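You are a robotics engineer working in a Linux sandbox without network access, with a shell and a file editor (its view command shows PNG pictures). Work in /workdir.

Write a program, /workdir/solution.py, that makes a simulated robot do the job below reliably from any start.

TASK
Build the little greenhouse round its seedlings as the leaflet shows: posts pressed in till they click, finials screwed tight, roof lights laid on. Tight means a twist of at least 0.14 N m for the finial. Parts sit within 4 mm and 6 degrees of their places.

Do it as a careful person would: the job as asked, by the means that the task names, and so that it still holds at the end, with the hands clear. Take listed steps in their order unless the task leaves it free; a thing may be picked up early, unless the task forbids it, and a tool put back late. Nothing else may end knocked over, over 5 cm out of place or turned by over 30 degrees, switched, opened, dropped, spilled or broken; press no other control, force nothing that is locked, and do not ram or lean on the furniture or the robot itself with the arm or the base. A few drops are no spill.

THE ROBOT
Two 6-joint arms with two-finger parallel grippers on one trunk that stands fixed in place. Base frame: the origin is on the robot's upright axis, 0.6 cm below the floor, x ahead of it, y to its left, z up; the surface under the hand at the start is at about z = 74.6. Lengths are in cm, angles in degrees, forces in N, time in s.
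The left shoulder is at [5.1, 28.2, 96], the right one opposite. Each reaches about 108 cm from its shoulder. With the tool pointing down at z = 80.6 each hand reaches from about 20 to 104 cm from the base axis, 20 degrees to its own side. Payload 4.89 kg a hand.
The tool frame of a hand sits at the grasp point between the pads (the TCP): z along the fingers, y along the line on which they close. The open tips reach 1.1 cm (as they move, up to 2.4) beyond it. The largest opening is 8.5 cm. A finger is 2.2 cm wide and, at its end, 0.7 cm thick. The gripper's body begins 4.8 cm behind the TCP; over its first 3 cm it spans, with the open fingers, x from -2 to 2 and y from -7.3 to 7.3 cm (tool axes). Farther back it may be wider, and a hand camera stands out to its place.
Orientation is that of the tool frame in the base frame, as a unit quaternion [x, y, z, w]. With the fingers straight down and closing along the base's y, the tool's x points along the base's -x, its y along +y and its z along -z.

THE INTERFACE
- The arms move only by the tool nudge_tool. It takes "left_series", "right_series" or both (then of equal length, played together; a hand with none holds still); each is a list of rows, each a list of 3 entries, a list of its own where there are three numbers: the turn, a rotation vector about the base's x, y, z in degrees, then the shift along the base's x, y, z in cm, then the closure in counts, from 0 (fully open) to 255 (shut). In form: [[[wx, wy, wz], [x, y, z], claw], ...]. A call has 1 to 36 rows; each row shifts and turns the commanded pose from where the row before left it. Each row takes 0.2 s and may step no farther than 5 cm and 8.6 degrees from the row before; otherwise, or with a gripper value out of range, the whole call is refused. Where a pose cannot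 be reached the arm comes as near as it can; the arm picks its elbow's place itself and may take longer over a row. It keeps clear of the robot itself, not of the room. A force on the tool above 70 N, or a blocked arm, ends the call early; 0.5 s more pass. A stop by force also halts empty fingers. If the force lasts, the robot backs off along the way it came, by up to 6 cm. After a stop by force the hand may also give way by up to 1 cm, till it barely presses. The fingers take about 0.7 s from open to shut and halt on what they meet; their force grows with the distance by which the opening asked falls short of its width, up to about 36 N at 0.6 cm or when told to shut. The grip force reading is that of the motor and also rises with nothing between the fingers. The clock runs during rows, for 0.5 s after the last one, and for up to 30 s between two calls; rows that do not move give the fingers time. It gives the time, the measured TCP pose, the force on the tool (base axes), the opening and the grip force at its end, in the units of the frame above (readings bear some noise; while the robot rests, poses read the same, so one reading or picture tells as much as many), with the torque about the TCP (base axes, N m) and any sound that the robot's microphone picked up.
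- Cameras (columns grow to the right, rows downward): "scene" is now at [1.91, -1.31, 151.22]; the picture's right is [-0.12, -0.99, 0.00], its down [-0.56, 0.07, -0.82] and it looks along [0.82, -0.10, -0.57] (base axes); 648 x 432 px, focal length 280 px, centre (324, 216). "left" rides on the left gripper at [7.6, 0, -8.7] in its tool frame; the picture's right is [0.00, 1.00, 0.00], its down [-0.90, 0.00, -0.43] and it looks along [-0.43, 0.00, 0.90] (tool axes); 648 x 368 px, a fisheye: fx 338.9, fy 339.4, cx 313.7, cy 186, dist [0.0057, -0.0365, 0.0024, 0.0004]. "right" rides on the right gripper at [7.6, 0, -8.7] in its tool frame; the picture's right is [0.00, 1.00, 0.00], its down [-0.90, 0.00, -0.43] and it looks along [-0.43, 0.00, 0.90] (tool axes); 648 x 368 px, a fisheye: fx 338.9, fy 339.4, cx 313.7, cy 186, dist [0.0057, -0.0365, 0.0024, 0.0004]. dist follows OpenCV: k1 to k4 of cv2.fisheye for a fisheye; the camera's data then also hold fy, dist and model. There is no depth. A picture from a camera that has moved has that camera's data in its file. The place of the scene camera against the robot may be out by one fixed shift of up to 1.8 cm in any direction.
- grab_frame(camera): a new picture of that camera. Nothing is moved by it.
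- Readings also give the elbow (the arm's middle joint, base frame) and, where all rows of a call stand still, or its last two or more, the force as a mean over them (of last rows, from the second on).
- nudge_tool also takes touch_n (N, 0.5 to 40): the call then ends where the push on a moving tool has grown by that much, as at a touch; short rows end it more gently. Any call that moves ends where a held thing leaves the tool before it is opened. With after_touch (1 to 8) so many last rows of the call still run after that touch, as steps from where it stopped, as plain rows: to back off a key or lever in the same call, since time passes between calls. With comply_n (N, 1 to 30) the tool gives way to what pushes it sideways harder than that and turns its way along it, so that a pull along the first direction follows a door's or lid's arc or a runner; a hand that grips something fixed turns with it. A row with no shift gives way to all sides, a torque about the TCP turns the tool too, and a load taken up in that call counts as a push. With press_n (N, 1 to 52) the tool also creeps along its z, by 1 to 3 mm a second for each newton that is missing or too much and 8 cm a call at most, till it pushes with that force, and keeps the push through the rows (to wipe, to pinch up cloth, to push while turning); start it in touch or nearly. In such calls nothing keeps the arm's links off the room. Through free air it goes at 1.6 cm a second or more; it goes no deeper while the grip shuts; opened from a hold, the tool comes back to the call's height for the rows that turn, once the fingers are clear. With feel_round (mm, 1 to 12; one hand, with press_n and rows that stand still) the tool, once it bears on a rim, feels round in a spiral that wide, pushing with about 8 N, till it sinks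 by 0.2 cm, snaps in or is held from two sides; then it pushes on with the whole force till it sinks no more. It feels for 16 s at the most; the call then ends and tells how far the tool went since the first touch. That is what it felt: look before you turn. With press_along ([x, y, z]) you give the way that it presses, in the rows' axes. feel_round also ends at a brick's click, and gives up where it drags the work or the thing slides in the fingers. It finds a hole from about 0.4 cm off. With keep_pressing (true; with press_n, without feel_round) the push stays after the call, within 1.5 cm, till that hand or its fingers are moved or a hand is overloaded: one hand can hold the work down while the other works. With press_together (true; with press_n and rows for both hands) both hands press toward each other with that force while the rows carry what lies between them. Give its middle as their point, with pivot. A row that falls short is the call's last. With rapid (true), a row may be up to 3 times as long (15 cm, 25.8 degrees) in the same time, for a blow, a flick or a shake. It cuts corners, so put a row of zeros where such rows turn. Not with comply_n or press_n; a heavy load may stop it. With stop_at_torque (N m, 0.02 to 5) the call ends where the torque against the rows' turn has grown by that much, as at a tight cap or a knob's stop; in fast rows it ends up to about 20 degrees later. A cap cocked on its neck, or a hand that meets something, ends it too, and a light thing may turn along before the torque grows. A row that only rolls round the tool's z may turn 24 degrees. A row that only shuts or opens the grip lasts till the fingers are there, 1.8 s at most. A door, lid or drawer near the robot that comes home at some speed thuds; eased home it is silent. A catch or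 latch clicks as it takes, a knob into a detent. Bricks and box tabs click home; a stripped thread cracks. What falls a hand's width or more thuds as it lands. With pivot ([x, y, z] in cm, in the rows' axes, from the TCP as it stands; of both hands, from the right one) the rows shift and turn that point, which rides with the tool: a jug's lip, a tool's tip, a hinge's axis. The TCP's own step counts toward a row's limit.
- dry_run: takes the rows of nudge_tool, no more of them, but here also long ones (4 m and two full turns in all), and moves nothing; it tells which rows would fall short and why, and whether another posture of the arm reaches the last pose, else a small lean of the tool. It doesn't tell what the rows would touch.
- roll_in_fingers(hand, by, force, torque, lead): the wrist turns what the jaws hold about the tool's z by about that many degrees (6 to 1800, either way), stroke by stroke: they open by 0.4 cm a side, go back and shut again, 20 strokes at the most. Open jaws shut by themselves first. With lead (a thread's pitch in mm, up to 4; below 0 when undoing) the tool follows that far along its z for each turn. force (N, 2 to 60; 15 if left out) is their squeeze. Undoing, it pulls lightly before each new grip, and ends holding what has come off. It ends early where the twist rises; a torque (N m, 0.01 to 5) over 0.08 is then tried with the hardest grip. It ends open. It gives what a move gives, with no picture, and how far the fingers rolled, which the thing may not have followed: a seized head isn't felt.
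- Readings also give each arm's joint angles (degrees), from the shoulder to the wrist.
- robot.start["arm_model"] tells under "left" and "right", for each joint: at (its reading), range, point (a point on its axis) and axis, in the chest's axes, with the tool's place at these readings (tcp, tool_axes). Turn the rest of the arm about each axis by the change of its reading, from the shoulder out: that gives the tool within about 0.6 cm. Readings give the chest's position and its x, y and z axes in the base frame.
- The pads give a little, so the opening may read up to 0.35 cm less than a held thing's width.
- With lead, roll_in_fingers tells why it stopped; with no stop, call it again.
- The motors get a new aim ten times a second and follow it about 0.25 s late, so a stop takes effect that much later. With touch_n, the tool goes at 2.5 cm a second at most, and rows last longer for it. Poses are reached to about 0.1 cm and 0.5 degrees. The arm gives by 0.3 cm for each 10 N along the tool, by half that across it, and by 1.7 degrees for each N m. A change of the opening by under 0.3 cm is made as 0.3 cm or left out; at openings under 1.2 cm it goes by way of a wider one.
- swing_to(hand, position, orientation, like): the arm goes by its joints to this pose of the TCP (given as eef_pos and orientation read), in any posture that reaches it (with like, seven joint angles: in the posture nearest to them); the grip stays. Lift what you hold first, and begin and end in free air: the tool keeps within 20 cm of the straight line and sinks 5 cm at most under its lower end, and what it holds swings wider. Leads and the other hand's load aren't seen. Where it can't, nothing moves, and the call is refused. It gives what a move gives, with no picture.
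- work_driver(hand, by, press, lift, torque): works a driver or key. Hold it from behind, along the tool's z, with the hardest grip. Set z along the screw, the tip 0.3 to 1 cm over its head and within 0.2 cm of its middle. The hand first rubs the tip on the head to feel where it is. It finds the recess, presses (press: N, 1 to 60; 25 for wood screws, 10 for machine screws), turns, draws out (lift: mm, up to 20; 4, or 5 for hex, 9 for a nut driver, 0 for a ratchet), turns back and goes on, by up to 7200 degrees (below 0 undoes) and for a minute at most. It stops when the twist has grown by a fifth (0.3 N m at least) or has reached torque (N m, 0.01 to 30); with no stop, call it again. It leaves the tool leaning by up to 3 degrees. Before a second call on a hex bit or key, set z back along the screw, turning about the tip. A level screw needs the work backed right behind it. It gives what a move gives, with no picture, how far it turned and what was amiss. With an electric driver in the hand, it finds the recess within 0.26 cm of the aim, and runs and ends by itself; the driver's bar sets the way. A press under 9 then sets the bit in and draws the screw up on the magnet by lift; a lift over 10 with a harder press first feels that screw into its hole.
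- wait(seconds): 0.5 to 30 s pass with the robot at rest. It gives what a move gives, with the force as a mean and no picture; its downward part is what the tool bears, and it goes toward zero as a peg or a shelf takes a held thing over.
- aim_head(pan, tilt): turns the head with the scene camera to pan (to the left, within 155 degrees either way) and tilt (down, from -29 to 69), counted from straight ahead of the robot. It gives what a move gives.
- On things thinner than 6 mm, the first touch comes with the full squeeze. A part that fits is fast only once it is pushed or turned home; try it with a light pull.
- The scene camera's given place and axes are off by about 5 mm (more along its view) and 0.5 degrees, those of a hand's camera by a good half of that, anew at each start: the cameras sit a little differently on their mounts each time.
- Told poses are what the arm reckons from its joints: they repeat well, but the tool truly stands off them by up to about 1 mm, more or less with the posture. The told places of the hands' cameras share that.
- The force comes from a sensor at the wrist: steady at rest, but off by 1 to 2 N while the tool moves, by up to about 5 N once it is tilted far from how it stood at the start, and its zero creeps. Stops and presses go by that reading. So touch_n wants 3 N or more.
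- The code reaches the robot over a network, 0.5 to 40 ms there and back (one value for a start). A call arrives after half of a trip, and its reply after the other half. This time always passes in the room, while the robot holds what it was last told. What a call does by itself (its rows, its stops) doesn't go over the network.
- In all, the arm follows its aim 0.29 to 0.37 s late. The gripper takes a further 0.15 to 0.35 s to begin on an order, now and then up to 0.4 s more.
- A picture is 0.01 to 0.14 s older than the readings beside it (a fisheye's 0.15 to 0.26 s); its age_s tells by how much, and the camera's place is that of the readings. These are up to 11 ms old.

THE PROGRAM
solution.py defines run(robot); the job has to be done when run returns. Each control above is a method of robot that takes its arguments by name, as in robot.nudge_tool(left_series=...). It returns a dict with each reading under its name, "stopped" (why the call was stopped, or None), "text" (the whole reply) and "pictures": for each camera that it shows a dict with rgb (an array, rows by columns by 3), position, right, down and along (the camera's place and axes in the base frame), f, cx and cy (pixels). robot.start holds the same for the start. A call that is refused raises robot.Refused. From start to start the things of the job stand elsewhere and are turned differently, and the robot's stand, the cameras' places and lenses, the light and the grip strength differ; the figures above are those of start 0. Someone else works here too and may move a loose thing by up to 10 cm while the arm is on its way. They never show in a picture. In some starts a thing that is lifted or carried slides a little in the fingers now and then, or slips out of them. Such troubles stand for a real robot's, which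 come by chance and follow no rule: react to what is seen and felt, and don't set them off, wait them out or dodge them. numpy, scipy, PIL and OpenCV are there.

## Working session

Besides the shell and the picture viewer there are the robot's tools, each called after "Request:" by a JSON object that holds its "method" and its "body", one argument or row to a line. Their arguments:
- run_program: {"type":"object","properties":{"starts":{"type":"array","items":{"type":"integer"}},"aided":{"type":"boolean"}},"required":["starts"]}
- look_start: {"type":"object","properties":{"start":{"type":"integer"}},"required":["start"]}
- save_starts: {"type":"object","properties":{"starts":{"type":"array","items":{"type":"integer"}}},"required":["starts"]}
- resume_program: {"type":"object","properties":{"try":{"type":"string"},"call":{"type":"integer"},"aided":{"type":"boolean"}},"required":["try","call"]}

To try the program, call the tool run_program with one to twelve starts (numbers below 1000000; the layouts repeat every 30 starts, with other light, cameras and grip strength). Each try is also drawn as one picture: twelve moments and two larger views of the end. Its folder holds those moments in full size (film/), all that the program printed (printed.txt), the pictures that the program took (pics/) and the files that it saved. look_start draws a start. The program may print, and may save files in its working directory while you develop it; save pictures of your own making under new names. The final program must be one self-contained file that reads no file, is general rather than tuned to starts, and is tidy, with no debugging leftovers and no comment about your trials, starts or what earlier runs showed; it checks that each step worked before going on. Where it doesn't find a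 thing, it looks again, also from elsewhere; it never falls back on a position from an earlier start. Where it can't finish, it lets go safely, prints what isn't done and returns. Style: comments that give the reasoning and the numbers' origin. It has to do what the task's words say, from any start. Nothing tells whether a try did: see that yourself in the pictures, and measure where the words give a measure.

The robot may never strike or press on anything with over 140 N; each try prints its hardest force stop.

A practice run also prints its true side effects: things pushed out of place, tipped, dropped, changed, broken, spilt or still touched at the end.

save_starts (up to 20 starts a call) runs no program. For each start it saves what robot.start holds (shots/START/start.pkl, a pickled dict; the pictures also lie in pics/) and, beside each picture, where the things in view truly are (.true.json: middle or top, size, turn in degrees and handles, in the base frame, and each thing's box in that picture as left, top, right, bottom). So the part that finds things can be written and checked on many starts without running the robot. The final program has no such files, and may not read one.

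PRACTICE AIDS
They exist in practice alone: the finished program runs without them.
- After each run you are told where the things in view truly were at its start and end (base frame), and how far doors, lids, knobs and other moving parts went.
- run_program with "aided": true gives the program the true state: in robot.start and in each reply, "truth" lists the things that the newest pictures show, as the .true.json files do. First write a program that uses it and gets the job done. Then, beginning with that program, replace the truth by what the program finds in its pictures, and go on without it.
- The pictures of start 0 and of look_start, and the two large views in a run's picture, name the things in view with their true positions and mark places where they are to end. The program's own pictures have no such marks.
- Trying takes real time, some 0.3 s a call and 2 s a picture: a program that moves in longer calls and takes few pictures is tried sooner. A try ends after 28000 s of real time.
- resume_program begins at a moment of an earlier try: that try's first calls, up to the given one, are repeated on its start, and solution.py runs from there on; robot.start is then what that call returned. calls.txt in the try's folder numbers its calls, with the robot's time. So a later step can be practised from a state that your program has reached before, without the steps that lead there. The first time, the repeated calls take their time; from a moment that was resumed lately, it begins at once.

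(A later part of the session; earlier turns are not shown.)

```bash
cd /workdir && cat src/70_job.py
```

```text
# ---------------------------------------------------------------- the job

KIT = ['beam', 'pane rack', 'post rack'] + 2 * ['gable'] + 2 * ['roof light'] + 5 * ['pot'] + 2 * ['finial']


class Builder:
    def __init__(self, robot):
        self.robot, self.scene = robot, Scene()
        self.hands = {name: Hand(robot, name) for name in SIDES}
        self.busy, self.house, self.lost = None, None, None

    # ---- getting about

    def travel(self, hand, goal):
        """Goes up, across and down, as low as leaves 2 cm round the hand and its load."""
        points = gripper_points(hand.width, max(hand.width, 8.5 * (1 - hand.closure / 255)))
        if hand.load:
            points = np.vstack([points, apply(hand.load.local, hand.load.shape.rim)])
        things, start, goal = self.scene.others(hand), hand.T, within_reach(hand.side, goal)

        def room(T):
            return gaps(things, arm_points(hand.side, T, points)).min()

        best = -np.inf, None
        for rise, back in sorted(itertools.product(range(0, 27, 3), (0, 8, 16)), key=sum):
            top = min(start[2, 3], goal[2, 3]) + rise
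            ends = [within_reach(hand.side, raised(T, max(0, top - T[2, 3]))) for T in (start, goal)]
            way = [ends[0], *[upright(-back) @ T for T in ends if back], ends[1]]
            least = min(room(T) for a, b in zip(way, way[1:]) for T in between(hand.side, a, b, 2))
            best = max(best, (least, way), key=lambda b: b[0])
            if least > 2:
                break
        if best[0] < 0.1:
            raise Trouble('there is no free way')
        hand.move(*best[1], goal)

    def park(self, hand):
        self.travel(hand, upright(38, 32 * hand.side, 106) @ DOWN)

    def use(self, name):
        """The hand of that name, with the other one out of its way."""
        if self.busy != name:
            self.park(self.hands['left' if name == 'right' else 'right'])
            self.busy = name
        return self.hands[name]

    def look_at(self, target, distance=44, name=None):
        hand = self.use(name or ('left' if target[1] > 0 else 'right'))
        for tilt in range(0, 41, 5):
            # The part of the picture that the fingers leave free is centred 14 degrees off the tool's axis.
            T = pose(target, (0, -tilt, 0)) @ DOWN @ pose((0.24 * distance - 7.7, 0, 8.6 - 0.97 * distance))
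            while apply(inv(self.scene.table.T), posture(hand.side, T)[2])[:, 1].min() < 8:
                T = upright(y=1) @ T
            if posture(hand.side, T)[0] < 79:
                break
        hand.closure = 0
        self.travel(hand, T)
        return hand.look()

    # ---- finding the things

    def look_all_over(self):
        rounds = {'right': ((14, 26), (42, 26), (40, 58), (16, 58)), 'left': ((14, 98), (38, 98), (38, 66), (16, 66))}
        return [self.look_at(apply(self.scene.table.T, (x, y, 0)), name=name) for name in rounds for x, y in rounds[name]]

    def survey(self):
        scene, views = self.scene, []
        for x, y in ((60, 22), (52, 28), (70, 20)):
            for hand in self.hands.values():
                hand.move(raised(hand.T, max(0, 104 - hand.T[2, 3])), upright(x, y * hand.side, 110) @ DOWN)
                views.append(hand.look())
            if scene.find_table(views, 74.6):
                break
        else:
            raise Trouble('the table is not seen')
        views += self.look_all_over()
        self.house = scene.add('plinth', views, height=0.8)
        if not self.house:
            raise Trouble('the plinth is not seen')
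        scene.find_table(views, self.house.T[2, 3])
        scene.calibrate(views)
        scene.find_bystanders(views)
        for kind in KIT:
            scene.add(kind, views)
        scene.calibrate(views)

    def track(self, thing, views):
        lean = 0.6 * bool(thing.parent)     # parts have play in their racks
        if not self.scene.follow(thing, views, (0.15, 0.15, 0.03 * (thing is self.house), lean, lean, 0.75)):
            self.lost = thing
            raise Trouble(f'the {thing.kind} is not where it was')

    def find_again(self, thing):
        """Looks from three sides at where a thing was, and measures all that stands there."""
        scene, centre = self.scene, np.array([*thing.T[:2, 3], self.scene.level])
        views = [self.look_at(centre + offset, name=self.busy) for offset in ((0, 0, 0), (-9, 8, 0), (7, -8, 0))]
        near = [t for t in scene.others(thing) if norm(t.T[:3, 3] - centre) < 18
                and t.kind in HANDLING and not t.parent]
        for t in [thing, *near]:
            lean = 1.2 * bool(t.parent)
            if scene.follow(t, views, (0.15, 0.15, 0.1 * lean, lean, lean, 1)):
                continue
            t = t.parent or t
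            if not (scene.seek(t, views, t.T[:3, 3], (14, 14)) or scene.seek(t, self.look_all_over())):
                raise Trouble(f'a {t.kind} is not seen')

    # ---- handling

    def grasp(self, part, carry):
        """Shuts the fingers on a part, and returns the hand."""
        hand, before = self.use(carry.arm), part.T
        grasp = carry.take_turn @ carry.grasp
        hand.ask_for(carry.width + 1.4)
        self.travel(hand, raised(part.T @ grasp, 8))
        # The part may be moved while the hand is on its way, so it looks again just before going in.
        for _ in range(2):
            self.track(part, [hand.look()])
            goal = part.T @ grasp
            if norm((goal - before @ grasp)[:3, 3]) > 0.8:
                raise Trouble(f'the {part.kind} has moved')
            hand.move(within_reach(hand.side, raised(goal, APPROACH)))
        self.lost = part
        if hand.feel(goal, 0.4) and (hand.T - goal)[2, 3] > 0.4:
            hand.move(raised(hand.T, 4))
            raise Trouble(f'the fingers meet something above the {part.kind}')
        hand.settle(goal, within=0.08)
        hand.open_to(0)
        if abs(hand.width - carry.width) > min(0.35, carry.width / 2):
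            self.let_go(hand)
            raise Trouble(f'the fingers have missed the {part.kind}')
        self.lost = None
        return hand

    def pick_up(self, part, carry):
        hand = self.grasp(part, carry)
        part.T = part.T @ carry.take_turn
        hand.origin = part.T, part.parent
        # The pads centre the part between them and square it with their faces.
        off = inv(hand.T) @ part.T @ carry.grasp
        part.parent, hand.load = hand, part
        part.local = hand.grip = pose(off[:3, 3] * (1, 0, 1), turn_of(off) * (0, 1, 0)) @ inv(carry.grasp)
        hand.move(within_reach(hand.side, raised(hand.T, APPROACH)), step=1.5)
        return hand

    def let_go(self, hand, parent=None):
        if hand.load:
            hand.load.attach(parent)
        hand.load = hand.origin = None
        if hand.closure == 255:
            hand.open_to(hand.width + 1)
        hand.move(within_reach(hand.side, raised(hand.T, APPROACH)), step=1.5)

    def put_down(self, hand, spot, parent=None):
        part = hand.load
        goal = spot @ inv(part.local)
        self.travel(hand, raised(goal, 3))
        hand.settle(within_reach(hand.side, raised(goal, 2.5)), within=0.1)
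        hand.feel(raised(goal, 0.5), 0.5) or hand.feel(raised(goal, -0.5))
        self.let_go(hand, parent)
        part.T = spot

    def recover(self):
        """After a step that failed: frees the hand, and finds what has got lost."""
        hand = self.hands[self.busy]
        part, origin = hand.load, hand.origin
        if part:
            hand.note(self.robot.wait(seconds=0.5))     # by now emptied fingers have shut
            if hand.empty or not origin:
                self.lost = part
                self.let_go(hand)
                if origin and norm((part.T - origin[0])[:2, 3]) < 2:
                    part.parent, part.T = origin[1], origin[0]
                elif origin:
                    part.T = upright(*part.T[:2, 3], self.scene.level, yaw_of(part.T))
            else:
                self.put_down(hand, *origin)
        if self.lost:
            self.find_again(self.lost)
            self.lost = None

    def persist(self, step, *args):
        for tries_left in reversed(range(6)):
            try:
                self.recover()
                return step(*args)
            except Trouble as trouble:
                print(f'{trouble}; {"trying again" if tries_left else "giving up"}')
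                if not tries_left:
                    raise GivenUp(trouble) from None

    # ---- making room and bringing things within reach

    def set_aside(self, part, goals, avoid):
        spot = spare_place(self.scene, part, goals, avoid)
        if spot is None:
            self.lost = part
            raise Trouble(f'the {part.kind} cannot be brought within reach')
        carry = Carry(self.scene, part, part.T, spot, busy=self.busy)
        self.put_down(self.pick_up(part, carry), spot @ carry.put_turn)

    def slide(self, thing, handle, site):
        """Slides the plinth or the pane rack over the table, after clearing its way."""
        if site is None:
            raise Trouble(f'there is no room to move the {thing.kind}')
        if np.allclose(site, thing.T):
            return
        met, swept = in_the_way(self.scene, thing, site)
        for part in met:
            house = site if thing is self.house else self.house.T
            self.persist(self.set_aside, part, house @ np.array(STEPS[part.kind]), swept)
        carry = Carry(self.scene, handle, handle.T, site @ inv(thing.T) @ handle.T, slide=True, busy=self.busy)
        if carry.cost == np.inf:
            raise Trouble(f'there is no room to take hold of the {thing.kind}')
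        hand = self.grasp(handle, carry)
        thing.attach(hand)
        hand.load = thing
        blocked = hand.feel(site @ inv(thing.local), 0.5, 15)
        self.let_go(hand)
        self.find_again(thing)
        if blocked:
            raise Trouble(f'the {thing.kind} does not slide')

    def place_plinth(self):
        self.slide(self.house, self.house, building_site(self.scene, self.house))

    def place_rack(self, kind, home=None):
        handle = min(self.stock('short pane'), key=lambda pane: pane.local[1, 3])
        jobs = [(pane, self.house.T @ place) for pane in self.stock(kind) for place in STEPS[kind]]
        self.slide(handle.parent, handle, rack_site(self.scene, handle, jobs, home))

    # ---- building

    def stock(self, kind):
        return [t for t in self.scene.all(kind) if t.parent is not self.house]

    def measure(self, hand):
        """One picture shows both the house and the held part, so the camera's errors drop out."""
        view, part = hand.look(), hand.load
        part.local = hand.grip
        # A part can only slide along the pads, and pivot between them.
        if not self.scene.follow(part, [view], (0.1, 0.04, 0.06, 0.15, 1, 0.15), hand.T @ upright(z=1.3)):
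            raise Trouble(f'the {part.kind} has slid in the fingers')
        self.track(self.house, [view])

    def insert(self, hand, place):
        """Lowers the held part into its place, till it is felt to have gone all the way."""
        part = hand.load
        entry, pane = HANDLING[part.kind].entry, 'pane' in part.kind
        rest = 0.8 if part.kind == 'finial' else 0.3    # a finial's thread takes it 0.65 cm above home
        way_in = unit(place[:3, 2] + (0, 0, 1))         # a roof light has to pass the beam
        foot = part.shape.corners[part.shape.corners[:, 2] < 0.1]

        def goal(height, lean=np.eye(4)):
            return within_reach(hand.side, self.house.T @ pose(height * way_in) @ place @ lean @ inv(part.local))

        def height():
            return (part.T - self.house.T @ place)[2, 3]

        self.travel(hand, goal(entry + 3))
        self.measure(hand)
        for attempt in range(3):
            hand.move(goal(entry + 0.6), step=1.5)
            self.measure(hand)
            hand.settle(goal(entry + 0.4), apply(part.local, foot))
            if pane:
                # A pane has 1 mm of play along its length. So the corner that is seen dips into its groove
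                # with room to spare, and is pushed lightly home there before the other one comes down.
                hand.move(goal(entry + 0.25, dipped(part, -0.17, 0.8)))
                if hand.feel(goal(entry - 0.4, dipped(part, -0.17, 0.8))) and height() > entry + 0.25:
                    continue
                hand.move(goal(entry - 0.4, dipped(part, 0.1, 0.8)))
                hand.feel(goal(entry - 0.5, dipped(part, 0.1, 0)))
                if hand.feel(goal(entry - 0.8)) and height() > entry - 0.3:
                    continue
                hand.feel(goal(0.5), 0.5, 8)
            elif not hand.feel(goal(entry - 0.6)):
                hand.feel(goal(-0.5))
            # A firmer push gets past chamfers and friction; failing that, the hand feels round for the way in.
            for _ in range(3):
                before = height()
                log('height', height())
                if before > rest or part.kind == 'finial':
                    hand.feel(goal(-0.8), 0.3, 10)
                if before - height() < 0.15:
                    break
            if height() > rest and not pane:
                hand.play([hand.T] * 2, press_n=8, feel_round=3, press_along=[0, 0, -1])
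                hand.move(raised(hand.T, 0.5))      # takes off the 8 N that the arm has given way to
                hand.feel(raised(hand.T, -entry - 0.8), 0.2, 6)
            log('height', height())
            if height() < rest:
                return
        hand.move(goal(entry + 3), step=1.5)
        raise Trouble(f'the {part.kind} does not go in')

    def press_home(self, hand):
        for force in (22, 32, 40):
            if 'snap' not in hand.sounds:
                hand.feel(raised(hand.T, -3), 0.25, force)
        if 'snap' not in hand.sounds:
            hand.move(raised(hand.T, APPROACH), step=1)
            raise Trouble('the post does not click')

    def screw_tight(self, hand):
        hand.load.attach(self.house)
        hand.load = None
        for _ in range(5):
            stopped = hand.note(self.robot.roll_in_fingers(hand=hand.name, by=1800, force=20, torque=0.2, lead=1))
            hand.ask_for(hand.width)
            if stopped:
                break

    def inspect(self, hand, part):
        """Looks from the side, where a part that rides up at one end shows it."""
        place = part.local
        view = self.look_at(apply(part.T, part.shape.middle) + (0, 15 * hand.side, 0), 27, hand.name)
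        self.scene.follow(self.house, [view], (0.15, 0.15, 0.03, 0, 0, 0.75))
        log('inspect', part.kind)
        self.scene.follow(part, [view], (0.05, 0.05, 0.15, 0.5, 1, 0.3))
        part.local = place

    def install(self, kind, place):
        def best():
            return min(((Carry(self.scene, part, part.T, self.house.T @ place, building=True, busy=self.busy), part)
                        for part in self.stock(kind)), key=lambda pair: pair[0].cost)

        carry, part = best()
        if carry.cost == np.inf and not part.parent:
            self.set_aside(part, [self.house.T @ place], footprint(self.scene, [self.house]))
            carry, part = best()
        if carry.cost == np.inf:
            raise Trouble(f'the {kind} cannot be brought to its place')
        hand = self.pick_up(part, carry)
        hand.sounds = ''
        self.insert(hand, place @ carry.put_turn)
        if kind == 'post':
            self.press_home(hand)
        if kind == 'finial':
            self.screw_tight(hand)
        self.let_go(hand, self.house)
        part.local = place
        self.inspect(hand, part)

    def build(self):
        self.survey()
        self.persist(self.place_plinth)
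        rack = self.scene.all('pane rack')[0]
        home = rack.T
        for kind, places in STEPS.items():
            if 'pane' in kind:
                self.persist(self.place_rack, kind, home if kind == 'short pane' else None)
            for place in places:
                self.persist(self.install, kind, place)


def dipped(pane, shift, rise):
    """A pane shifted along its length, with its hind corner raised."""
    half = pane.shape.corners[:, 0].max()
    return pose((half + shift, 0, 0), (0, np.degrees(rise / (2 * half)), 0)) @ upright(-half)


def run(robot):
    builder = Builder(robot)
    try:
        builder.build()
        print('The greenhouse is built.')
    except (Trouble, GivenUp) as trouble:
        print(f'Not finished: {trouble}.')
    builder.park(builder.hands[builder.busy])
```

```bash
cd /workdir && cat src/50_arm.py src/60_plan.py
```

```text
# ---------------------------------------------------------------- the arms

SIDES = {'left': 1, 'right': -1}
FULL_STRETCH = 80.8         # upper arm and forearm together are 81.7 long
DOWN = pose(turn=(0, 180, 0))


def arm_base(side):
    return np.array([6, 42 * side, 96])


def posture(side, T):
    """For tool poses: the distance from shoulder to wrist, the last joint's angle, and the three wrist
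    joints' places. The link lengths are those of the robot's arm model."""
    x, z = T[..., :3, 0], T[..., :3, 2]
    third = T[..., :3, 3] - 24.2 * z
    dx, dy = np.moveaxis((third - arm_base(side))[..., :2], -1, 0)
    swing = np.arctan2(dy, dx) + side * np.arcsin(np.minimum(1, 13.4 / np.hypot(dx, dy)))
    aside = np.stack([-np.sin(swing), np.cos(swing), 0 * swing], -1)
    back = unit(np.cross(aside, z))
    second = third + 10 * back
    first = second + 13.4 * side * aside
    roll = np.degrees(np.arctan2(dot(np.cross(back, x), z), dot(back, x)))
    return norm(first - arm_base(side), axis=-1), roll, np.stack([first, second, third], -2)


def raised(T, height):
    return upright(z=height) @ T


def within_reach(side, T):
    """The pose, drawn toward the shoulder if the arm is too short for it."""
    step = upright(*0.2 * unit((arm_base(side) - T[:3, 3])[:2]))
    for _ in range(300):
        if posture(side, T)[0] <= FULL_STRETCH:
            break
        T = step @ T
    return T


def between(side, start, end, step):
    """Poses along a straight line, no more than a row apart; the last joint keeps off its stop."""
    rolls = posture(side, start)[1], posture(side, end)[1]
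    count = max(1, int(np.ceil(norm(end[:3, 3] - start[:3, 3]) / step)), int(abs(rolls[1] - rolls[0]) / 9))
    while True:
        way = [start]
        for share in np.arange(1, count + 1) / count:
            T = start + share * (end - start)
            z = T[:3, 2] = unit(T[:3, 2])
            wrist = posture(side, T)[2]
            x = apply(pose(turn=z * np.interp(share, (0, 1), rolls)), unit(wrist[1] - wrist[2]))
            T[:3, :2] = np.column_stack([x, np.cross(z, x)])
            way.append(T)
        if all(norm(turn_of(b @ inv(a))) < 8.4 for a, b in zip(way, way[1:])):
            return way[1:]
        count += 1


def gripper_points(shut, opened):
    """Points on the fingers, between two openings, and half a cm outside the rest of the hand."""
    tip, y = tip_reach(shut), opened / 2
    fingers = [(x, b, z) for x in (-1.1, -0.4, 0.4, 1.1) for b, z in (
        (y, tip), (y + 0.8, tip), (y + 1.4, tip - 0.7), (y + 1.5, tip - 2.2))]
    links = [(x, b, z) for x in (-2.2, -0.8, 0.8, 2.2) for b, z in (
        (y + 0.8, tip - 3.7), (y + 2, tip - 3.6), (y + 3.4, tip - 3.8), (y / 2 + 5, -4), (7.2, -6.5))]
    body = [(4.3 * np.cos(a), 4.3 * np.sin(a), z) for a in np.arange(12) * np.pi / 6 for z in (-7.5, -12, -17)]
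    camera = itertools.product((-6.5, 6, 8.2, 10.3), (-2.8, -1, 1, 2.8), (-7.4, -12.5))
    return np.array([(x, i * b, z) for x, b, z in fingers + links for i in BOTH] + body + list(camera))


WRIST_HOUSING = 6.5 * np.array([(0, 0, -1)] + [(r * np.cos(a), r * np.sin(a), z) for a in np.arange(8) * np.pi / 4
                                               for r, z in ((0.7, -0.7), (1, 0))])


def arm_points(side, T, points):
    return np.vstack([apply(T, points), *(posture(side, T)[2][:, None] + WRIST_HOUSING)])


class Trouble(Exception):
    """A step has not worked."""


class GivenUp(Exception):
    """A step has failed too often."""


class Hand:
    def __init__(self, robot, name):
        self.robot, self.name, self.side = robot, name, SIDES[name]
        self.mount = np.eye(4)      # the camera's true pose against its told one
        self.closure, self.sounds = 0, ''
        self.load = None            # what the fingers hold,
        self.grip = None            # its pose in them when last known,
        self.origin = None          # and the pose and parent that it was lifted from
        self.note(robot.start)

    def note(self, reply):
        turn = Rotation.from_quat(reply[self.name + '_orientation']).as_rotvec(degrees=True)
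        self.T = pose(reply[self.name + '_eef_pos'], turn)
        self.width = reply[self.name + '_width']
        self.sounds += str(reply.get('heard', ''))
        return reply['stopped']

    @property
    def empty(self):
        return self.width < 0.2     # half the thinnest part

    def play(self, way, **options):
        """Runs through the poses, a row each; returns why it stopped early, if so. The rows start from
        the measured pose, so every move also makes good what the one before missed."""
        rows = [[turn_of(b @ inv(a)).tolist(), (b - a)[:3, 3].tolist(), self.closure]
                for a, b in zip([self.T, *way], way)]
        for first in range(0, len(rows), 36):
            stopped = self.note(self.robot.nudge_tool(**{self.name + '_series': rows[first:first + 36]}, **options))
            if self.load and (self.empty or 'left the tool' in str(stopped)):
                raise Trouble(f'the {self.load.kind} has slipped out')
            if stopped:
                return stopped

    def move(self, *stations, step=3.5):
        """A move through free air, with a last row to come to rest in."""
        way = [T for a, b in zip([self.T, *stations], stations) for T in between(self.side, a, b, step)]
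        stopped = self.play(way + way[-1:])
        if stopped:
            raise Trouble(stopped)

    def feel(self, goal, step=0.15, force=4):
        """A slow move that ends at a touch; says whether it touched."""
        return bool(self.play(between(self.side, self.T, goal, step), touch_n=force))

    def settle(self, goal, points=((0, 0, 0),), within=0.06):
        """Corrects until these points, in the tool's frame, are where the goal has them."""
        for _ in range(4):
            if norm((apply(goal, points) - apply(self.T, points)) * (1, 1, 0.4), axis=1).max() < within:
                break
            self.play(between(self.side, self.T, goal, 2))

    def ask_for(self, width):
        """Sets the opening that the fingers take up during the next move."""
        self.closure = int(np.clip(round(255 * (1 - width / 8.5)), 0, 255))

    def open_to(self, width):
        self.ask_for(width)
        self.play([self.T])

    def look(self):
        return View(self.robot.grab_frame(camera=self.name)['pictures'][self.name], self)


# ---------------------------------------------------------------- planning

class Handling:
    """How a kind of part is held.

    folds: how many turns about its upright leave it looking the same.
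    entry: how far it slides down into its place.
    low:   the height above its foot that the finger tips go down to.
    bite:  how far above the tips it is pinched.
    spots: where it can be pinched: x, y, the side that the camera is on, and its width there.
    """

    def __init__(self, folds, entry, low, bite, spots, tilts=(0, 10, 20, 30)):
        self.entry = entry
        self.turns = np.array([upright(yaw=360 * k / folds) for k in range(folds)])
        self.grasps, self.widths, self.tilts = [], [], []
        for (x, y, yaw, width), tilt in itertools.product(spots, tilts):
            # Tilting about the closing line brings the wrist nearer; a shallow pinch then
            # moves toward the pads' lower corner.
            T, tip = upright(x, y, 0, yaw + 180) @ pose(turn=(0, -tilt, 0)) @ DOWN, tip_reach(width)
            T[:2, 3] -= T[:2, :3] @ (max(0, 1.1 - bite) * min(1, tilt / 30), 0, tip - bite)
            T[2, 3] = low - T[2, :3] @ (1.1, 0, tip)
            self.grasps.append(T)
            self.widths.append(width)
            self.tilts.append(tilt)


# Long parts are pinched off their middle, so that the camera, 7.7 cm to the side, sees one end go in.
FAR = (0, 10, 20, 30, 40, 50)
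ENDWAYS = (0, -10, -18, -25, 10)        # leaning further the other way would hide that end
HANDLING = {
    'plinth': Handling(2, 0, 1.5, 0.5, [(6, 0, yaw, 2) for yaw in (0, 180)] + [
        (9.6, y, yaw, 3.6) for y in (-2.8, 2.8) for yaw in (90, 270)], (0, 10, 20)),
    'pot': Handling(24, 1.2, 2.2, 1.2, [(0, 0, 0, 4.22)], FAR),
    'post': Handling(4, 1.2, 7.0, 1.5, [(0, 0, 0, 1.8)]),
    'long pane': Handling(2, 10, 7.0, 1.5, [(5.75, 0, 0, 0.4)], ENDWAYS),
    'short pane': Handling(2, 10, 7.0, 1.5, [(2.25, 0, 0, 0.4)], ENDWAYS),
    'gable': Handling(2, 0.8, 1.4, 1.4, [(1.5, 0, 0, 1.8)]),
    'beam': Handling(2, 1.9, 0.25, 0.4, [(3.2, 0, 0, 2.4)]),
    'finial': Handling(24, 0.9, 0.3, 0.45, [(0, 0, 0, 2.2)], FAR),
    'roof light': Handling(2, 1.2, 1.5, 0.6, [(0, 0, yaw, 1.47) for yaw in range(0, 180, 30)], FAR),
}
SLOPE = pose((0, 4.38, EAVES + 2.86), (-30, 0, 0)) @ upright(z=-0.6)
# The leaflet's steps: the kind of part, and its places on the plinth.
STEPS = {
    'pot': [upright(x, y, DECK - 1.2) for x, y in SEATS],
    'post': [upright(x, y, DECK) for x, y in SOCKETS],
    'long pane': [upright(0, 6.3 * i, DECK) for i in BOTH],
    'short pane': [upright(9.8 * i, 0, DECK, 90) for i in BOTH],
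    'gable': [upright(9.8 * i, 0, EAVES, 90) for i in BOTH],
    'beam': [upright(0, 0, RIDGE)],
    'finial': [upright(9.8 * i, 0, RIDGE + 1) for i in BOTH],
    'roof light': [SLOPE, upright(yaw=180) @ SLOPE],
}
APPROACH = 4.5      # from this far above a grasp the open fingers are clear of any part


def efforts(scene, kind, poses, building=False, spare=0.2):
    """How awkward it is to hold a part at each of these poses, by pose, arm, grasp and turn of the
    part; inf where the arm is too short, or would meet the wall."""
    handling = HANDLING[kind]
    poses = np.asarray(poses)[:, None] @ handling.turns
    result = np.empty((len(poses), 2, len(handling.grasps), len(handling.turns)), np.float32)
    for g, (grasp, pinch_tilt) in enumerate(zip(handling.grasps, handling.tilts)):
        T = raised(poses @ grasp, max(APPROACH, handling.entry + 2) if building else APPROACH)
        tilt = np.degrees(np.arccos(np.clip(-T[..., 2, 2], -1, 1)))
        for a, side in enumerate(SIDES.values()):
            stretch, roll, wrist = posture(side, T)
            cost = (tilt / 25) ** 2 + abs(pinch_tilt) / 40 + abs(roll) / 300 + 1.5 * ramp(stretch, 76, 80) ** 2
            cost[(stretch > FULL_STRETCH - spare) | (abs(roll) > 160) | (tilt > 51)
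                 | (apply(inv(scene.table.T), wrist)[..., 1].min(-1) < 6)] = np.inf
            # A finial is screwed about the tool's axis, so that has to be its own.
            result[:, a, g] = np.inf if building and kind == 'finial' and pinch_tilt else cost
    return result


def crowding(things, side, T, width, slack):
    """The cost of having little room round the hand; inf if it would touch."""
    points = arm_points(side, T, gripper_points(width, width + 2 * slack))
    gap = gaps([t for t in things if t.kind != 'table'], points).min()
    return np.inf if gap < 0.12 or gaps(things[:1], points).min() < 0.1 else 3 * ramp(gap, 1.2, 0) ** 2


def cheapest(costs, extra, most=400):
    """The index with the least cost + extra(index), and that sum. Extras are dear, so few are asked for."""
    best = None, np.inf
    for flat in np.argsort(costs, axis=None)[:most]:
        index = np.unravel_index(flat, np.shape(costs))
        if costs[index] >= best[1]:
            break
        best = min(best, (index, costs[index] + extra(*index)), key=lambda b: b[1])
    return best


class Carry:
    """The best arm and grasp to bring a part from one pose to another; cost is inf if there is none.
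    A slide keeps the part's ends as they are, where a carry may swap them."""

    def __init__(self, scene, part, start, end, building=False, slide=False, busy=None):
        handling, things = HANDLING[part.kind], scene.others(part)
        costs = [efforts(scene, part.kind, [start])[0], efforts(scene, part.kind, [end], building)[0]]
        if slide:
            costs = [sum(costs) / 2] * 2
        chosen = {}

        def extra(a, g):
            def room(T, slack):
                return crowding(things, list(SIDES.values())[a], T @ handling.grasps[g], handling.widths[g], slack)

            take = cheapest(costs[0][a, g], lambda t: room(start @ handling.turns[t], 0.7))
            put = take if slide else cheapest(costs[1][a, g], lambda t: room(end @ handling.turns[t], 0.5))
            chosen[a, g] = take[0], put[0]
            return take[1] + put[1] - least[a, g]

        least = costs[0].min(-1) + costs[1].min(-1)
        index, self.cost = cheapest(least + [[0.7 * (name != busy)] for name in SIDES], extra)
        if index:
            self.arm = list(SIDES)[index[0]]
            self.grasp, self.width = handling.grasps[index[1]], handling.widths[index[1]]
            self.take_turn, self.put_turn = (handling.turns[t] for t in chosen[index])


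def footprint(scene, things, move=np.eye(4)):
    """Points round the things, just above the table, after this move."""
    points = np.vstack([apply(move @ t.T, t.shape.rim) for t in things])
    points[:, 2] = scene.level + 0.1
    return points


def in_the_way(scene, thing, goal):
    """What a thing would meet if it slid to the goal, or leave without room for the fingers, and the
    points that it sweeps."""
    start, turn = thing.T, yaw_of(inv(thing.T) @ goal)
    moves = [pose(share * (goal - start)[:3, 3]) @ start @ upright(yaw=share * turn) @ inv(start)
             for share in np.linspace(0, 1, 9)]
    swept = [footprint(scene, family(thing, scene.things), move) for move in moves]
    met = []
    for other in scene.others(thing, scene.table):
        before, least, after = (sideways_gap(other, points) for points in (swept[0], np.vstack(swept), swept[-1]))
        loose = other.kind in STEPS and not other.parent
        if least < min(1, before - 0.05) or loose and after < min(3.2, before - 0.05):
            met.append(other)
    return met, np.vstack(swept)


def sideways_gap(thing, points):
    """The least distance, seen from above, between a thing and the points."""
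    hull = ConvexHull(apply(thing.T, thing.shape.corners)[:, :2], qhull_options='QJ').equations
    return (points[:, :2] @ hull[:, :2].T + hull[:, 2]).max(1).min()


def spare_place(scene, part, goals, avoid):
    """A free place on the table, off the points to avoid, that a part can be brought to and from
    which it can go on to one of its goals."""
    yaws = [0] if len(HANDLING[part.kind].turns) > 4 else range(0, 180, 30)
    spots = np.array([scene.table.T @ upright(x, y, 0, yaw)
                      for x in np.arange(4, 42, 2) for y in np.arange(10, 116, 2) for yaw in yaws])
    others = scene.others(part, scene.table)

    def room(T):
        stand_in = Thing(part.kind, T)
        foot = footprint(scene, [stand_in])
        near = [t for t in others if norm((apply(t.T, t.shape.middle) - T[:3, 3])[:2]) < t.shape.radius + part.shape.radius + 4]
        gap = min([sideways_gap(stand_in, avoid)] + [sideways_gap(t, foot) for t in near])
        return np.inf if gap < 2.5 else 2 * ramp(gap, 5, 2.5)

    spots = spots[[scene.on_table(apply(T, part.shape.corners), 2.5).all() and norm((T - part.T)[:2, 3]) > 1 for T in spots]]
    there = efforts(scene, part.kind, spots).min(-1)
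    now = efforts(scene, part.kind, [part.T]).min(-1)
    later = efforts(scene, part.kind, goals, building=True).min((0, -1))
    costs = (now + there).min((1, 2)) + (there + later).min((1, 2)) + norm(spots[:, :2, 3] - part.T[:2, 3], axis=1) / 30

    def extra(i):
        cost = room(spots[i])
        return cost if cost == np.inf else cost + Carry(scene, part, part.T, spots[i]).cost - (now[0] + there[i]).min()

    index, _ = cheapest(costs, extra, 4000)
    return index and spots[index]


def shifts(T, xs, ys, yaws):
    """Poses round this one, and the cost of moving a thing so far."""
    grid = np.array(list(itertools.product(xs, ys, yaws)))
    poses = np.array([upright(x, y) @ T @ upright(yaw=yaw) for x, y, yaw in grid])
    return poses, norm(grid[:, :2], axis=1) / 3 + abs(grid[:, 2]) / 20 + 2 * grid.any(1)


def best_shift(scene, thing, handle, poses, costs, serves=lambda: True):
    """The best of these poses that a thing can be slid to by its handle, once loose parts are cleared."""
    def extra(i):
        start, cost = thing.T, 0
        if not np.allclose(poses[i], start):
            met, swept = in_the_way(scene, thing, poses[i])
            if not scene.on_table(swept, 1.5).all() or any(t.parent or t.kind not in STEPS for t in met):
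                return np.inf
            cost = 4 * len(met) + Carry(scene, handle, handle.T, poses[i] @ inv(start) @ handle.T, slide=True).cost / 3
        thing.T = poses[i]
        good = cost < np.inf and serves()
        thing.T = start
        return cost if good else np.inf

    index, _ = cheapest(costs, extra, 3000)
    return index and poses[index]


def building_site(scene, plinth):
    """Where the plinth has to stand for the arms to reach every place on it, with a little to spare."""
    sites, costs = shifts(plinth.T, range(-26, 4, 2), range(-10, 26, 2), range(-75, 91, 15))
    for kind, places in STEPS.items():
        parts = [t.T for t in scene.all(kind)]
        take = efforts(scene, kind, parts, spare=0.8).min(-1)
        if kind == 'long pane':
            if not np.isfinite(take).any((1, 2)).all():
                # Their rack will be turned toward the left arm, and sweeps a circle as it goes.
                rack = inv(sites) @ scene.all('pane rack')[0].T[:, 3]
                costs = costs + 8 * (norm(np.maximum(abs(rack[:, :2]) - (11.8, 8.3), 0), axis=1) < 12.8)
            take = np.array([[0], [200]])
        elif kind in ('post', 'short pane'):
            take = np.minimum(take, 200).mean(0)
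        else:
            take = np.minimum(take, 4).mean(0)  # these can be stood on the table to change hands
        for place in places[:1] if kind == 'pot' else places:
            put = efforts(scene, kind, sites @ place, building=True, spare=1.1).min(-1)
            costs = costs + (take + put).min((1, 2)) / 2
    return best_shift(scene, plinth, plinth, sites, costs)


def rack_site(scene, handle, jobs, home=None):
    """Where the pane rack has to be slid, by the pane that serves as its handle, for these (pane, place)
    jobs to be within reach. With `home` it has to stand about there."""
    rack = handle.parent
    if home is None:
        sites, costs = shifts(rack.T, range(-8, 5), range(-1, 3), range(-20, 81, 10))
    else:
        sites, costs = shifts(home, range(-2, 2), range(-2, 3), range(-15, 16, 5))
    for pane, place in jobs:
        take = efforts(scene, pane.kind, sites @ pane.local, spare=1.1).min(-1)
        costs = costs + (take + efforts(scene, pane.kind, [place], building=True).min(-1)).min((1, 2)) / len(jobs)
    return best_shift(scene, rack, handle, sites, costs, lambda: all(
        Carry(scene, pane, pane.T, place, building=True).cost < np.inf for pane, place in jobs))
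```

```bash
cd /workdir && cat src/00_head.py src/10_geometry.py src/20_shapes.py
```

```text
"""Builds the little greenhouse round its seedlings.

Lengths are in cm, angles in degrees; poses are 4x4 matrices.
"""
import itertools

import cv2
import numpy as np
from numpy.linalg import inv, norm
from scipy import ndimage
from scipy.spatial import ConvexHull
from scipy.spatial.transform import Rotation


# ---------------------------------------------------------------- geometry

def pose(shift=(0, 0, 0), turn=(0, 0, 0)):
    """The pose with this origin and this rotation vector."""
    T = np.eye(4)
    T[:3, :3] = Rotation.from_rotvec(np.radians(turn)).as_matrix()
    T[:3, 3] = shift
    return T


def upright(x=0, y=0, z=0, yaw=0):
    return pose((x, y, z), (0, 0, yaw))


def apply(T, points):
    return np.asarray(points) @ T[:3, :3].T + T[:3, 3]


def turn_of(T):
    return np.degrees(Rotation.from_matrix(T[:3, :3]).as_rotvec())


def yaw_of(T):
    return np.degrees(np.arctan2(T[1, 0], T[0, 0]))


def unit(v):
    return v / (norm(v, axis=-1, keepdims=True) + 1e-12)


def dot(a, b):
    return (a * b).sum(-1)


def ramp(value, zero, one):
    return np.clip((value - zero) / (one - zero), 0, 1)


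def box(paint, *spans):
    """A span is a pair of limits or half a width."""
    return paint, list(itertools.product(*[s if np.ndim(s) else (-s, s) for s in spans]))


def lathe(paint, profile, x=0, y=0, sides=16):
    """An upright round solid from (radius, height) pairs."""
    angles = (np.arange(sides) + 0.5) * 2 * np.pi / sides
    grow = 2 / (1 + np.cos(np.pi / sides))      # the polygon straddles the circle
    return paint, [(x + grow * r * np.cos(a), y + grow * r * np.sin(a), z)
                   for r, z in profile for a in angles]


def slab(paint, outline, half):
    """An outline in x and z, drawn out along y."""
    return paint, [(x, y, z) for x, z in outline for y in (-half, half)]


class Shape:
    """A union of painted convex solids, with sample points along their edges."""

    def __init__(self, *solids, spacing=0.3):
        planes, edges, self.starts = [], [], []
        self.paints = np.array([PAINTS.index(paint) for paint, _ in solids])
        self.corners = np.vstack([points for _, points in solids]).astype(float)
        self.middle = (self.corners.min(0) + self.corners.max(0)) / 2
        self.radius = norm(self.corners - self.middle, axis=1).max()
        for paint, (_, points) in zip(self.paints, solids):
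            hull = ConvexHull(points)
            self.starts.append(len(planes))
            planes += list(np.unique(hull.equations.round(6), axis=0))
            for i, j in ((i, j) for i, near in enumerate(hull.neighbors) for j in near if i < j):
                one, other = hull.equations[[i, j], :3]
                if one @ other < 0.9999:
                    a, b = hull.points[np.intersect1d(hull.simplices[i], hull.simplices[j])]
                    count = round(np.interp(norm(b - a) / spacing, (1, 12, 72), (1, 12, 32)))
                    edges += [[*(a + (b - a) * (k + 1) / (count + 1)), *unit(b - a), *one, *other, paint]
                              for k in range(count)]
        self.planes = np.array(planes, np.float32)
        self.edges = np.array(edges)
        # A thinned-out set of edge points and corners, for keeping clear of other things.
        points = np.vstack([self.corners, self.edges[:, :3]])
        self.rim = points[np.unique(np.floor(points / 1.1), axis=0, return_index=True)[1]]

    def cast(self, origin, rays):
        """The distance to the first hit of each ray (inf for a miss), and the paint there."""
        slope = rays.astype(np.float32) @ self.planes[:, :3].T + np.float32(1e-12)
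        depth = -(self.planes @ [*origin, 1]).astype(np.float32) / slope
        enter = np.maximum.reduceat(np.where(slope < 0, depth, -np.inf), self.starts, axis=1)
        leave = np.minimum.reduceat(np.where(slope > 0, depth, np.inf), self.starts, axis=1)
        enter[(enter > leave) | (enter < 0)] = np.inf
        return enter.min(1), self.paints[enter.argmin(1)]

    def distance(self, points, down):
        """Roughly how far points lie outside; all that is below a solid counts as inside it."""
        heights = points.astype(np.float32) @ self.planes[:, :3].T + self.planes[:, 3]
        heights[:, self.planes[:, :3] @ down > 0.8] = -np.inf
        return np.maximum.reduceat(heights, self.starts, axis=1).min(1)


# ---------------------------------------------------------------- the kit
# All sizes and colours are measured from the hand cameras' pictures. A part's origin is the
# middle of the face it stands on, x its length, y its thickness.

# A colour is (log brightness, log red/green, log green/blue): shade changes only the first.
COLOURS = {
    'table': (4.73, 0.27, 0.35), 'wood': (5.0, 0.24, 0.34), 'red': (4.46, 0.37, 0.2), 'dark': (3.5, 0.3, 0.19),
    'green': (4.4, -0.26, 0.23), 'white': (5.39, 0.03, 0.03), 'glass': (4.8, 0.06, 0.12), 'clay': (4.4, 0.51, 0.32),
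    'soil': (3.87, 0.18, 0.15), 'brass': (5.0, 0.05, 0.65), 'steel': (5.0, 0.05, 0.08), 'black': (4.0, 0.05, 0.04),
    'hole': (3.3, -0.05, 0.1), 'skirting': (3.8, 0.4, 0.38), 'leaf': (4.6, -0.35, 0.7), 'paper': (5.0, 0.06, 0.1), 'other': (0, 0, 0)}
PAINTS = list(COLOURS)
BOTH = (-1, 1)
SOCKETS = [(9.8 * i, 6.3 * j) for i in BOTH for j in BOTH]
SEATS = [(0, 0)] + [(6 * i, 2.8 * j) for i in BOTH for j in BOTH]
DECK = 2.4                  # top of the plinth
EAVES = DECK + 10           # top of the posts
RIDGE = EAVES + 4.7         # top of the gables


def pane_shape(half):
    return Shape(box('glass', half - 0.005, 0.2, (0, 9.8)), box('white', half, 0.205, (9.79, 9.805)),
                 *[box('white', (i * (half - 0.01), i * half), 0.205, (0, 9.8)) for i in BOTH], spacing=0.15)


SHAPES = {
    'plinth': Shape(box('skirting', 11.8, 8.3, (0, 0.6)), box('skirting', 11.4, 7.9, (0, DECK - 0.005)),
                    box('red', 11.4, 7.9, (DECK - 0.005, DECK)),
                    *[box('dark', (x - 0.62, x + 0.62), (y - 0.62, y + 0.62), (DECK, DECK + 0.005))
                      for x, y in SOCKETS],
                    *[lathe('dark', [(1.8, DECK), (1.8, DECK + 0.005)], x, y) for x, y in SEATS]),
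    'pot': Shape(lathe('clay', [(1.5, 0), (2.0, 3.1)]), lathe('clay', [(2.12, 3.1), (2.12, 4)], sides=24),
                 lathe('soil', [(1.83, 4), (1.83, 4.005)], sides=24),
                 lathe('leaf', [(0.3, 4.6), (1.6, 5.3), (1.2, 6.1)], sides=8)),
    'post': Shape(box('green', 0.5, 0.5, (0, 10)), box('wood', 0.6, 0.6, (-1.2, 0)),
                  *[box('green', (0.27 * i, 0.9 * i), (0.27 * j, 0.9 * j), (0, 10)) for i in BOTH for j in BOTH],
                  lathe('wood', [(0.3, 10), (0.3, 10.8)], sides=10)),
    'long pane': pane_shape(9.25),
    'short pane': pane_shape(5.75),
    'gable': Shape(slab('green', [(i * x, z) for i in BOTH for x, z in ((7.5, 0), (7.5, 1.05), (1.2, 4.7))], 0.9),
                   *[slab('green', [(i * x, z) for x, z in
                                    ((7.4, 0), (7.5, 1.05), (7.85, 1.7), (8.6, 1.3), (8.6, 0))], 0.9) for i in BOTH],
                   lathe('steel', [(0.3, 4.7), (0.3, 6.6)], sides=10)),
    'beam': Shape(box('green', 11.2, 1.2, (0, 1)),
                  *[lathe('hole', [(0.38, 1), (0.38, 1.005)], 9.8 * i, sides=10) for i in BOTH]),
    'finial': Shape(lathe('brass', [(1.1, 0), (1.1, 1.2)], sides=24),
                    lathe('brass', [(0.45, 1.2), (0.45, 1.9), (0.05, 2.7)], sides=8)),
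    'roof light': Shape(box('white', 10.7, 3.5, (0.6, 1.2)), box('white', 8.5, 2, (0, 0.6)),
                        *[box('glass', (0.82 * i, 8.12 * i), 2.6, (1.2, 1.205)) for i in BOTH],
                        lathe('wood', [(0.72, 1.2), (0.72, 2.8)], sides=12)),
    'post rack': Shape(box('table', 10, 2.2, (0, 1.7))),
    'pane rack': Shape(box('table', 6.5, 9, (0, 0.6)),
                       *[box('table', 6, (y - 1.1, y + 1.1), (0, 2.4)) for y in (-6.75, -2.25, 2.25, 6.75)]),
    # From the middle of its foot; only the lowest strip is looked for.
    'leaflet': Shape(slab('paper', [(0, 0), (1.6, 0), (1.6, 4)], 20.5),
                     slab('other', [(1.6, 0), (1.6, 4), (11, 30), (22, 0)], 21)),
    # Another kit lies on and beyond this mat, with brass parts of its own.
    'mat': Shape(box('green', 17.2, 13.6, (0, 0.3)), box('other', 15.5, 12, (0, 4))),
    # From the front right corner; a wall stands at that end.
    'table': Shape(box('table', (0, 68), (0, 180), (-3, 0)), box('other', (-40, 90), (-20, -2), (-50, 150)),
                   box('other', (0, 68), (130, 180), (0, 6))),
}
RACKS = {'post rack': [('post', upright(x, 0, 1.7)) for x in (-7.5, -2.5, 2.5, 7.5)],
         'pane rack': [('short pane' if y < 0 else 'long pane', upright(0, y, 0.6)) for y in (-6.75, -2.25, 2.25, 6.75)]}


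def tip_reach(width):
    """How far the finger tips stand beyond the TCP: they swing on links 5.7 cm long."""
    return np.sqrt(5.715 ** 2 - (width / 2 - 0.49) ** 2) - 3.255


def fingers_shape(width):
    """The pads exactly, for they show how the camera sits, and the links behind them roughly."""
    y, z, solids = width / 2, tip_reach(width), []
    for i in BOTH:
        solids += [box('black', 0.97, (i * (y - 0.02), i * (y + 0.79)), (z - 3.6, z - 0.07)),
                   box('other', 0.7, (i * (y + 0.7), i * (y + 1.5)), (z - 4, z - 0.6)),
                   ('other', [(x, i * b, c) for x in (-1.9, 1.9) for b, c in
                              ((y + 0.6, z - 3.7), (y + 3, z - 3.9), (6.5, -7), (0.6, -7))])]
    return Shape(*solids, spacing=0.2)


class Thing:
    """Something in the room. With a parent (a rack, the plinth, a hand) it moves along with that."""

    def __init__(self, kind, T=None, parent=None, shape=None):
        self.kind, self.parent = kind, parent
        self.local = np.eye(4) if T is None else T
        self.shape = shape or SHAPES[kind]

    @property
    def T(self):
        return self.parent.T @ self.local if self.parent else self.local

    @T.setter
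    def T(self, T):
        self.local = inv(self.parent.T) @ T if self.parent else T

    def attach(self, parent):
        T = self.T
        self.parent = parent
        self.T = T


def cast(things, origin, rays):
    """The distance and paint of the first thing on each ray."""
    depth, paint = np.full(len(rays), np.inf), np.full(len(rays), PAINTS.index('other'))
    for thing in things:
        T, shape = thing.T, thing.shape
        toward = apply(T, shape.middle) - origin
        near = np.flatnonzero(toward @ toward - (rays @ toward) ** 2 < shape.radius ** 2)
        if len(near):
            hit, hit_paint = shape.cast(apply(inv(T), origin), rays[near] @ T[:3, :3])
            first = hit < depth[near]
            depth[near[first]], paint[near[first]] = hit[first], hit_paint[first]
    return depth, paint


def gaps(things, points, most=3.0):
    """How far each point is from the things, and from the space beneath them."""
    result = np.full(len(points), most)
    for thing in things:
        T, shape = thing.T, thing.shape
        near = np.flatnonzero(norm((points - apply(T, shape.middle))[:, :2], axis=1) < shape.radius + most)
        if len(near):
            result[near] = np.minimum(result[near], shape.distance(apply(inv(T), points[near]), -T[2, :3]))
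    return result


def family(thing, things):
    return [thing] + [t for t in things if t.parent is thing]
```

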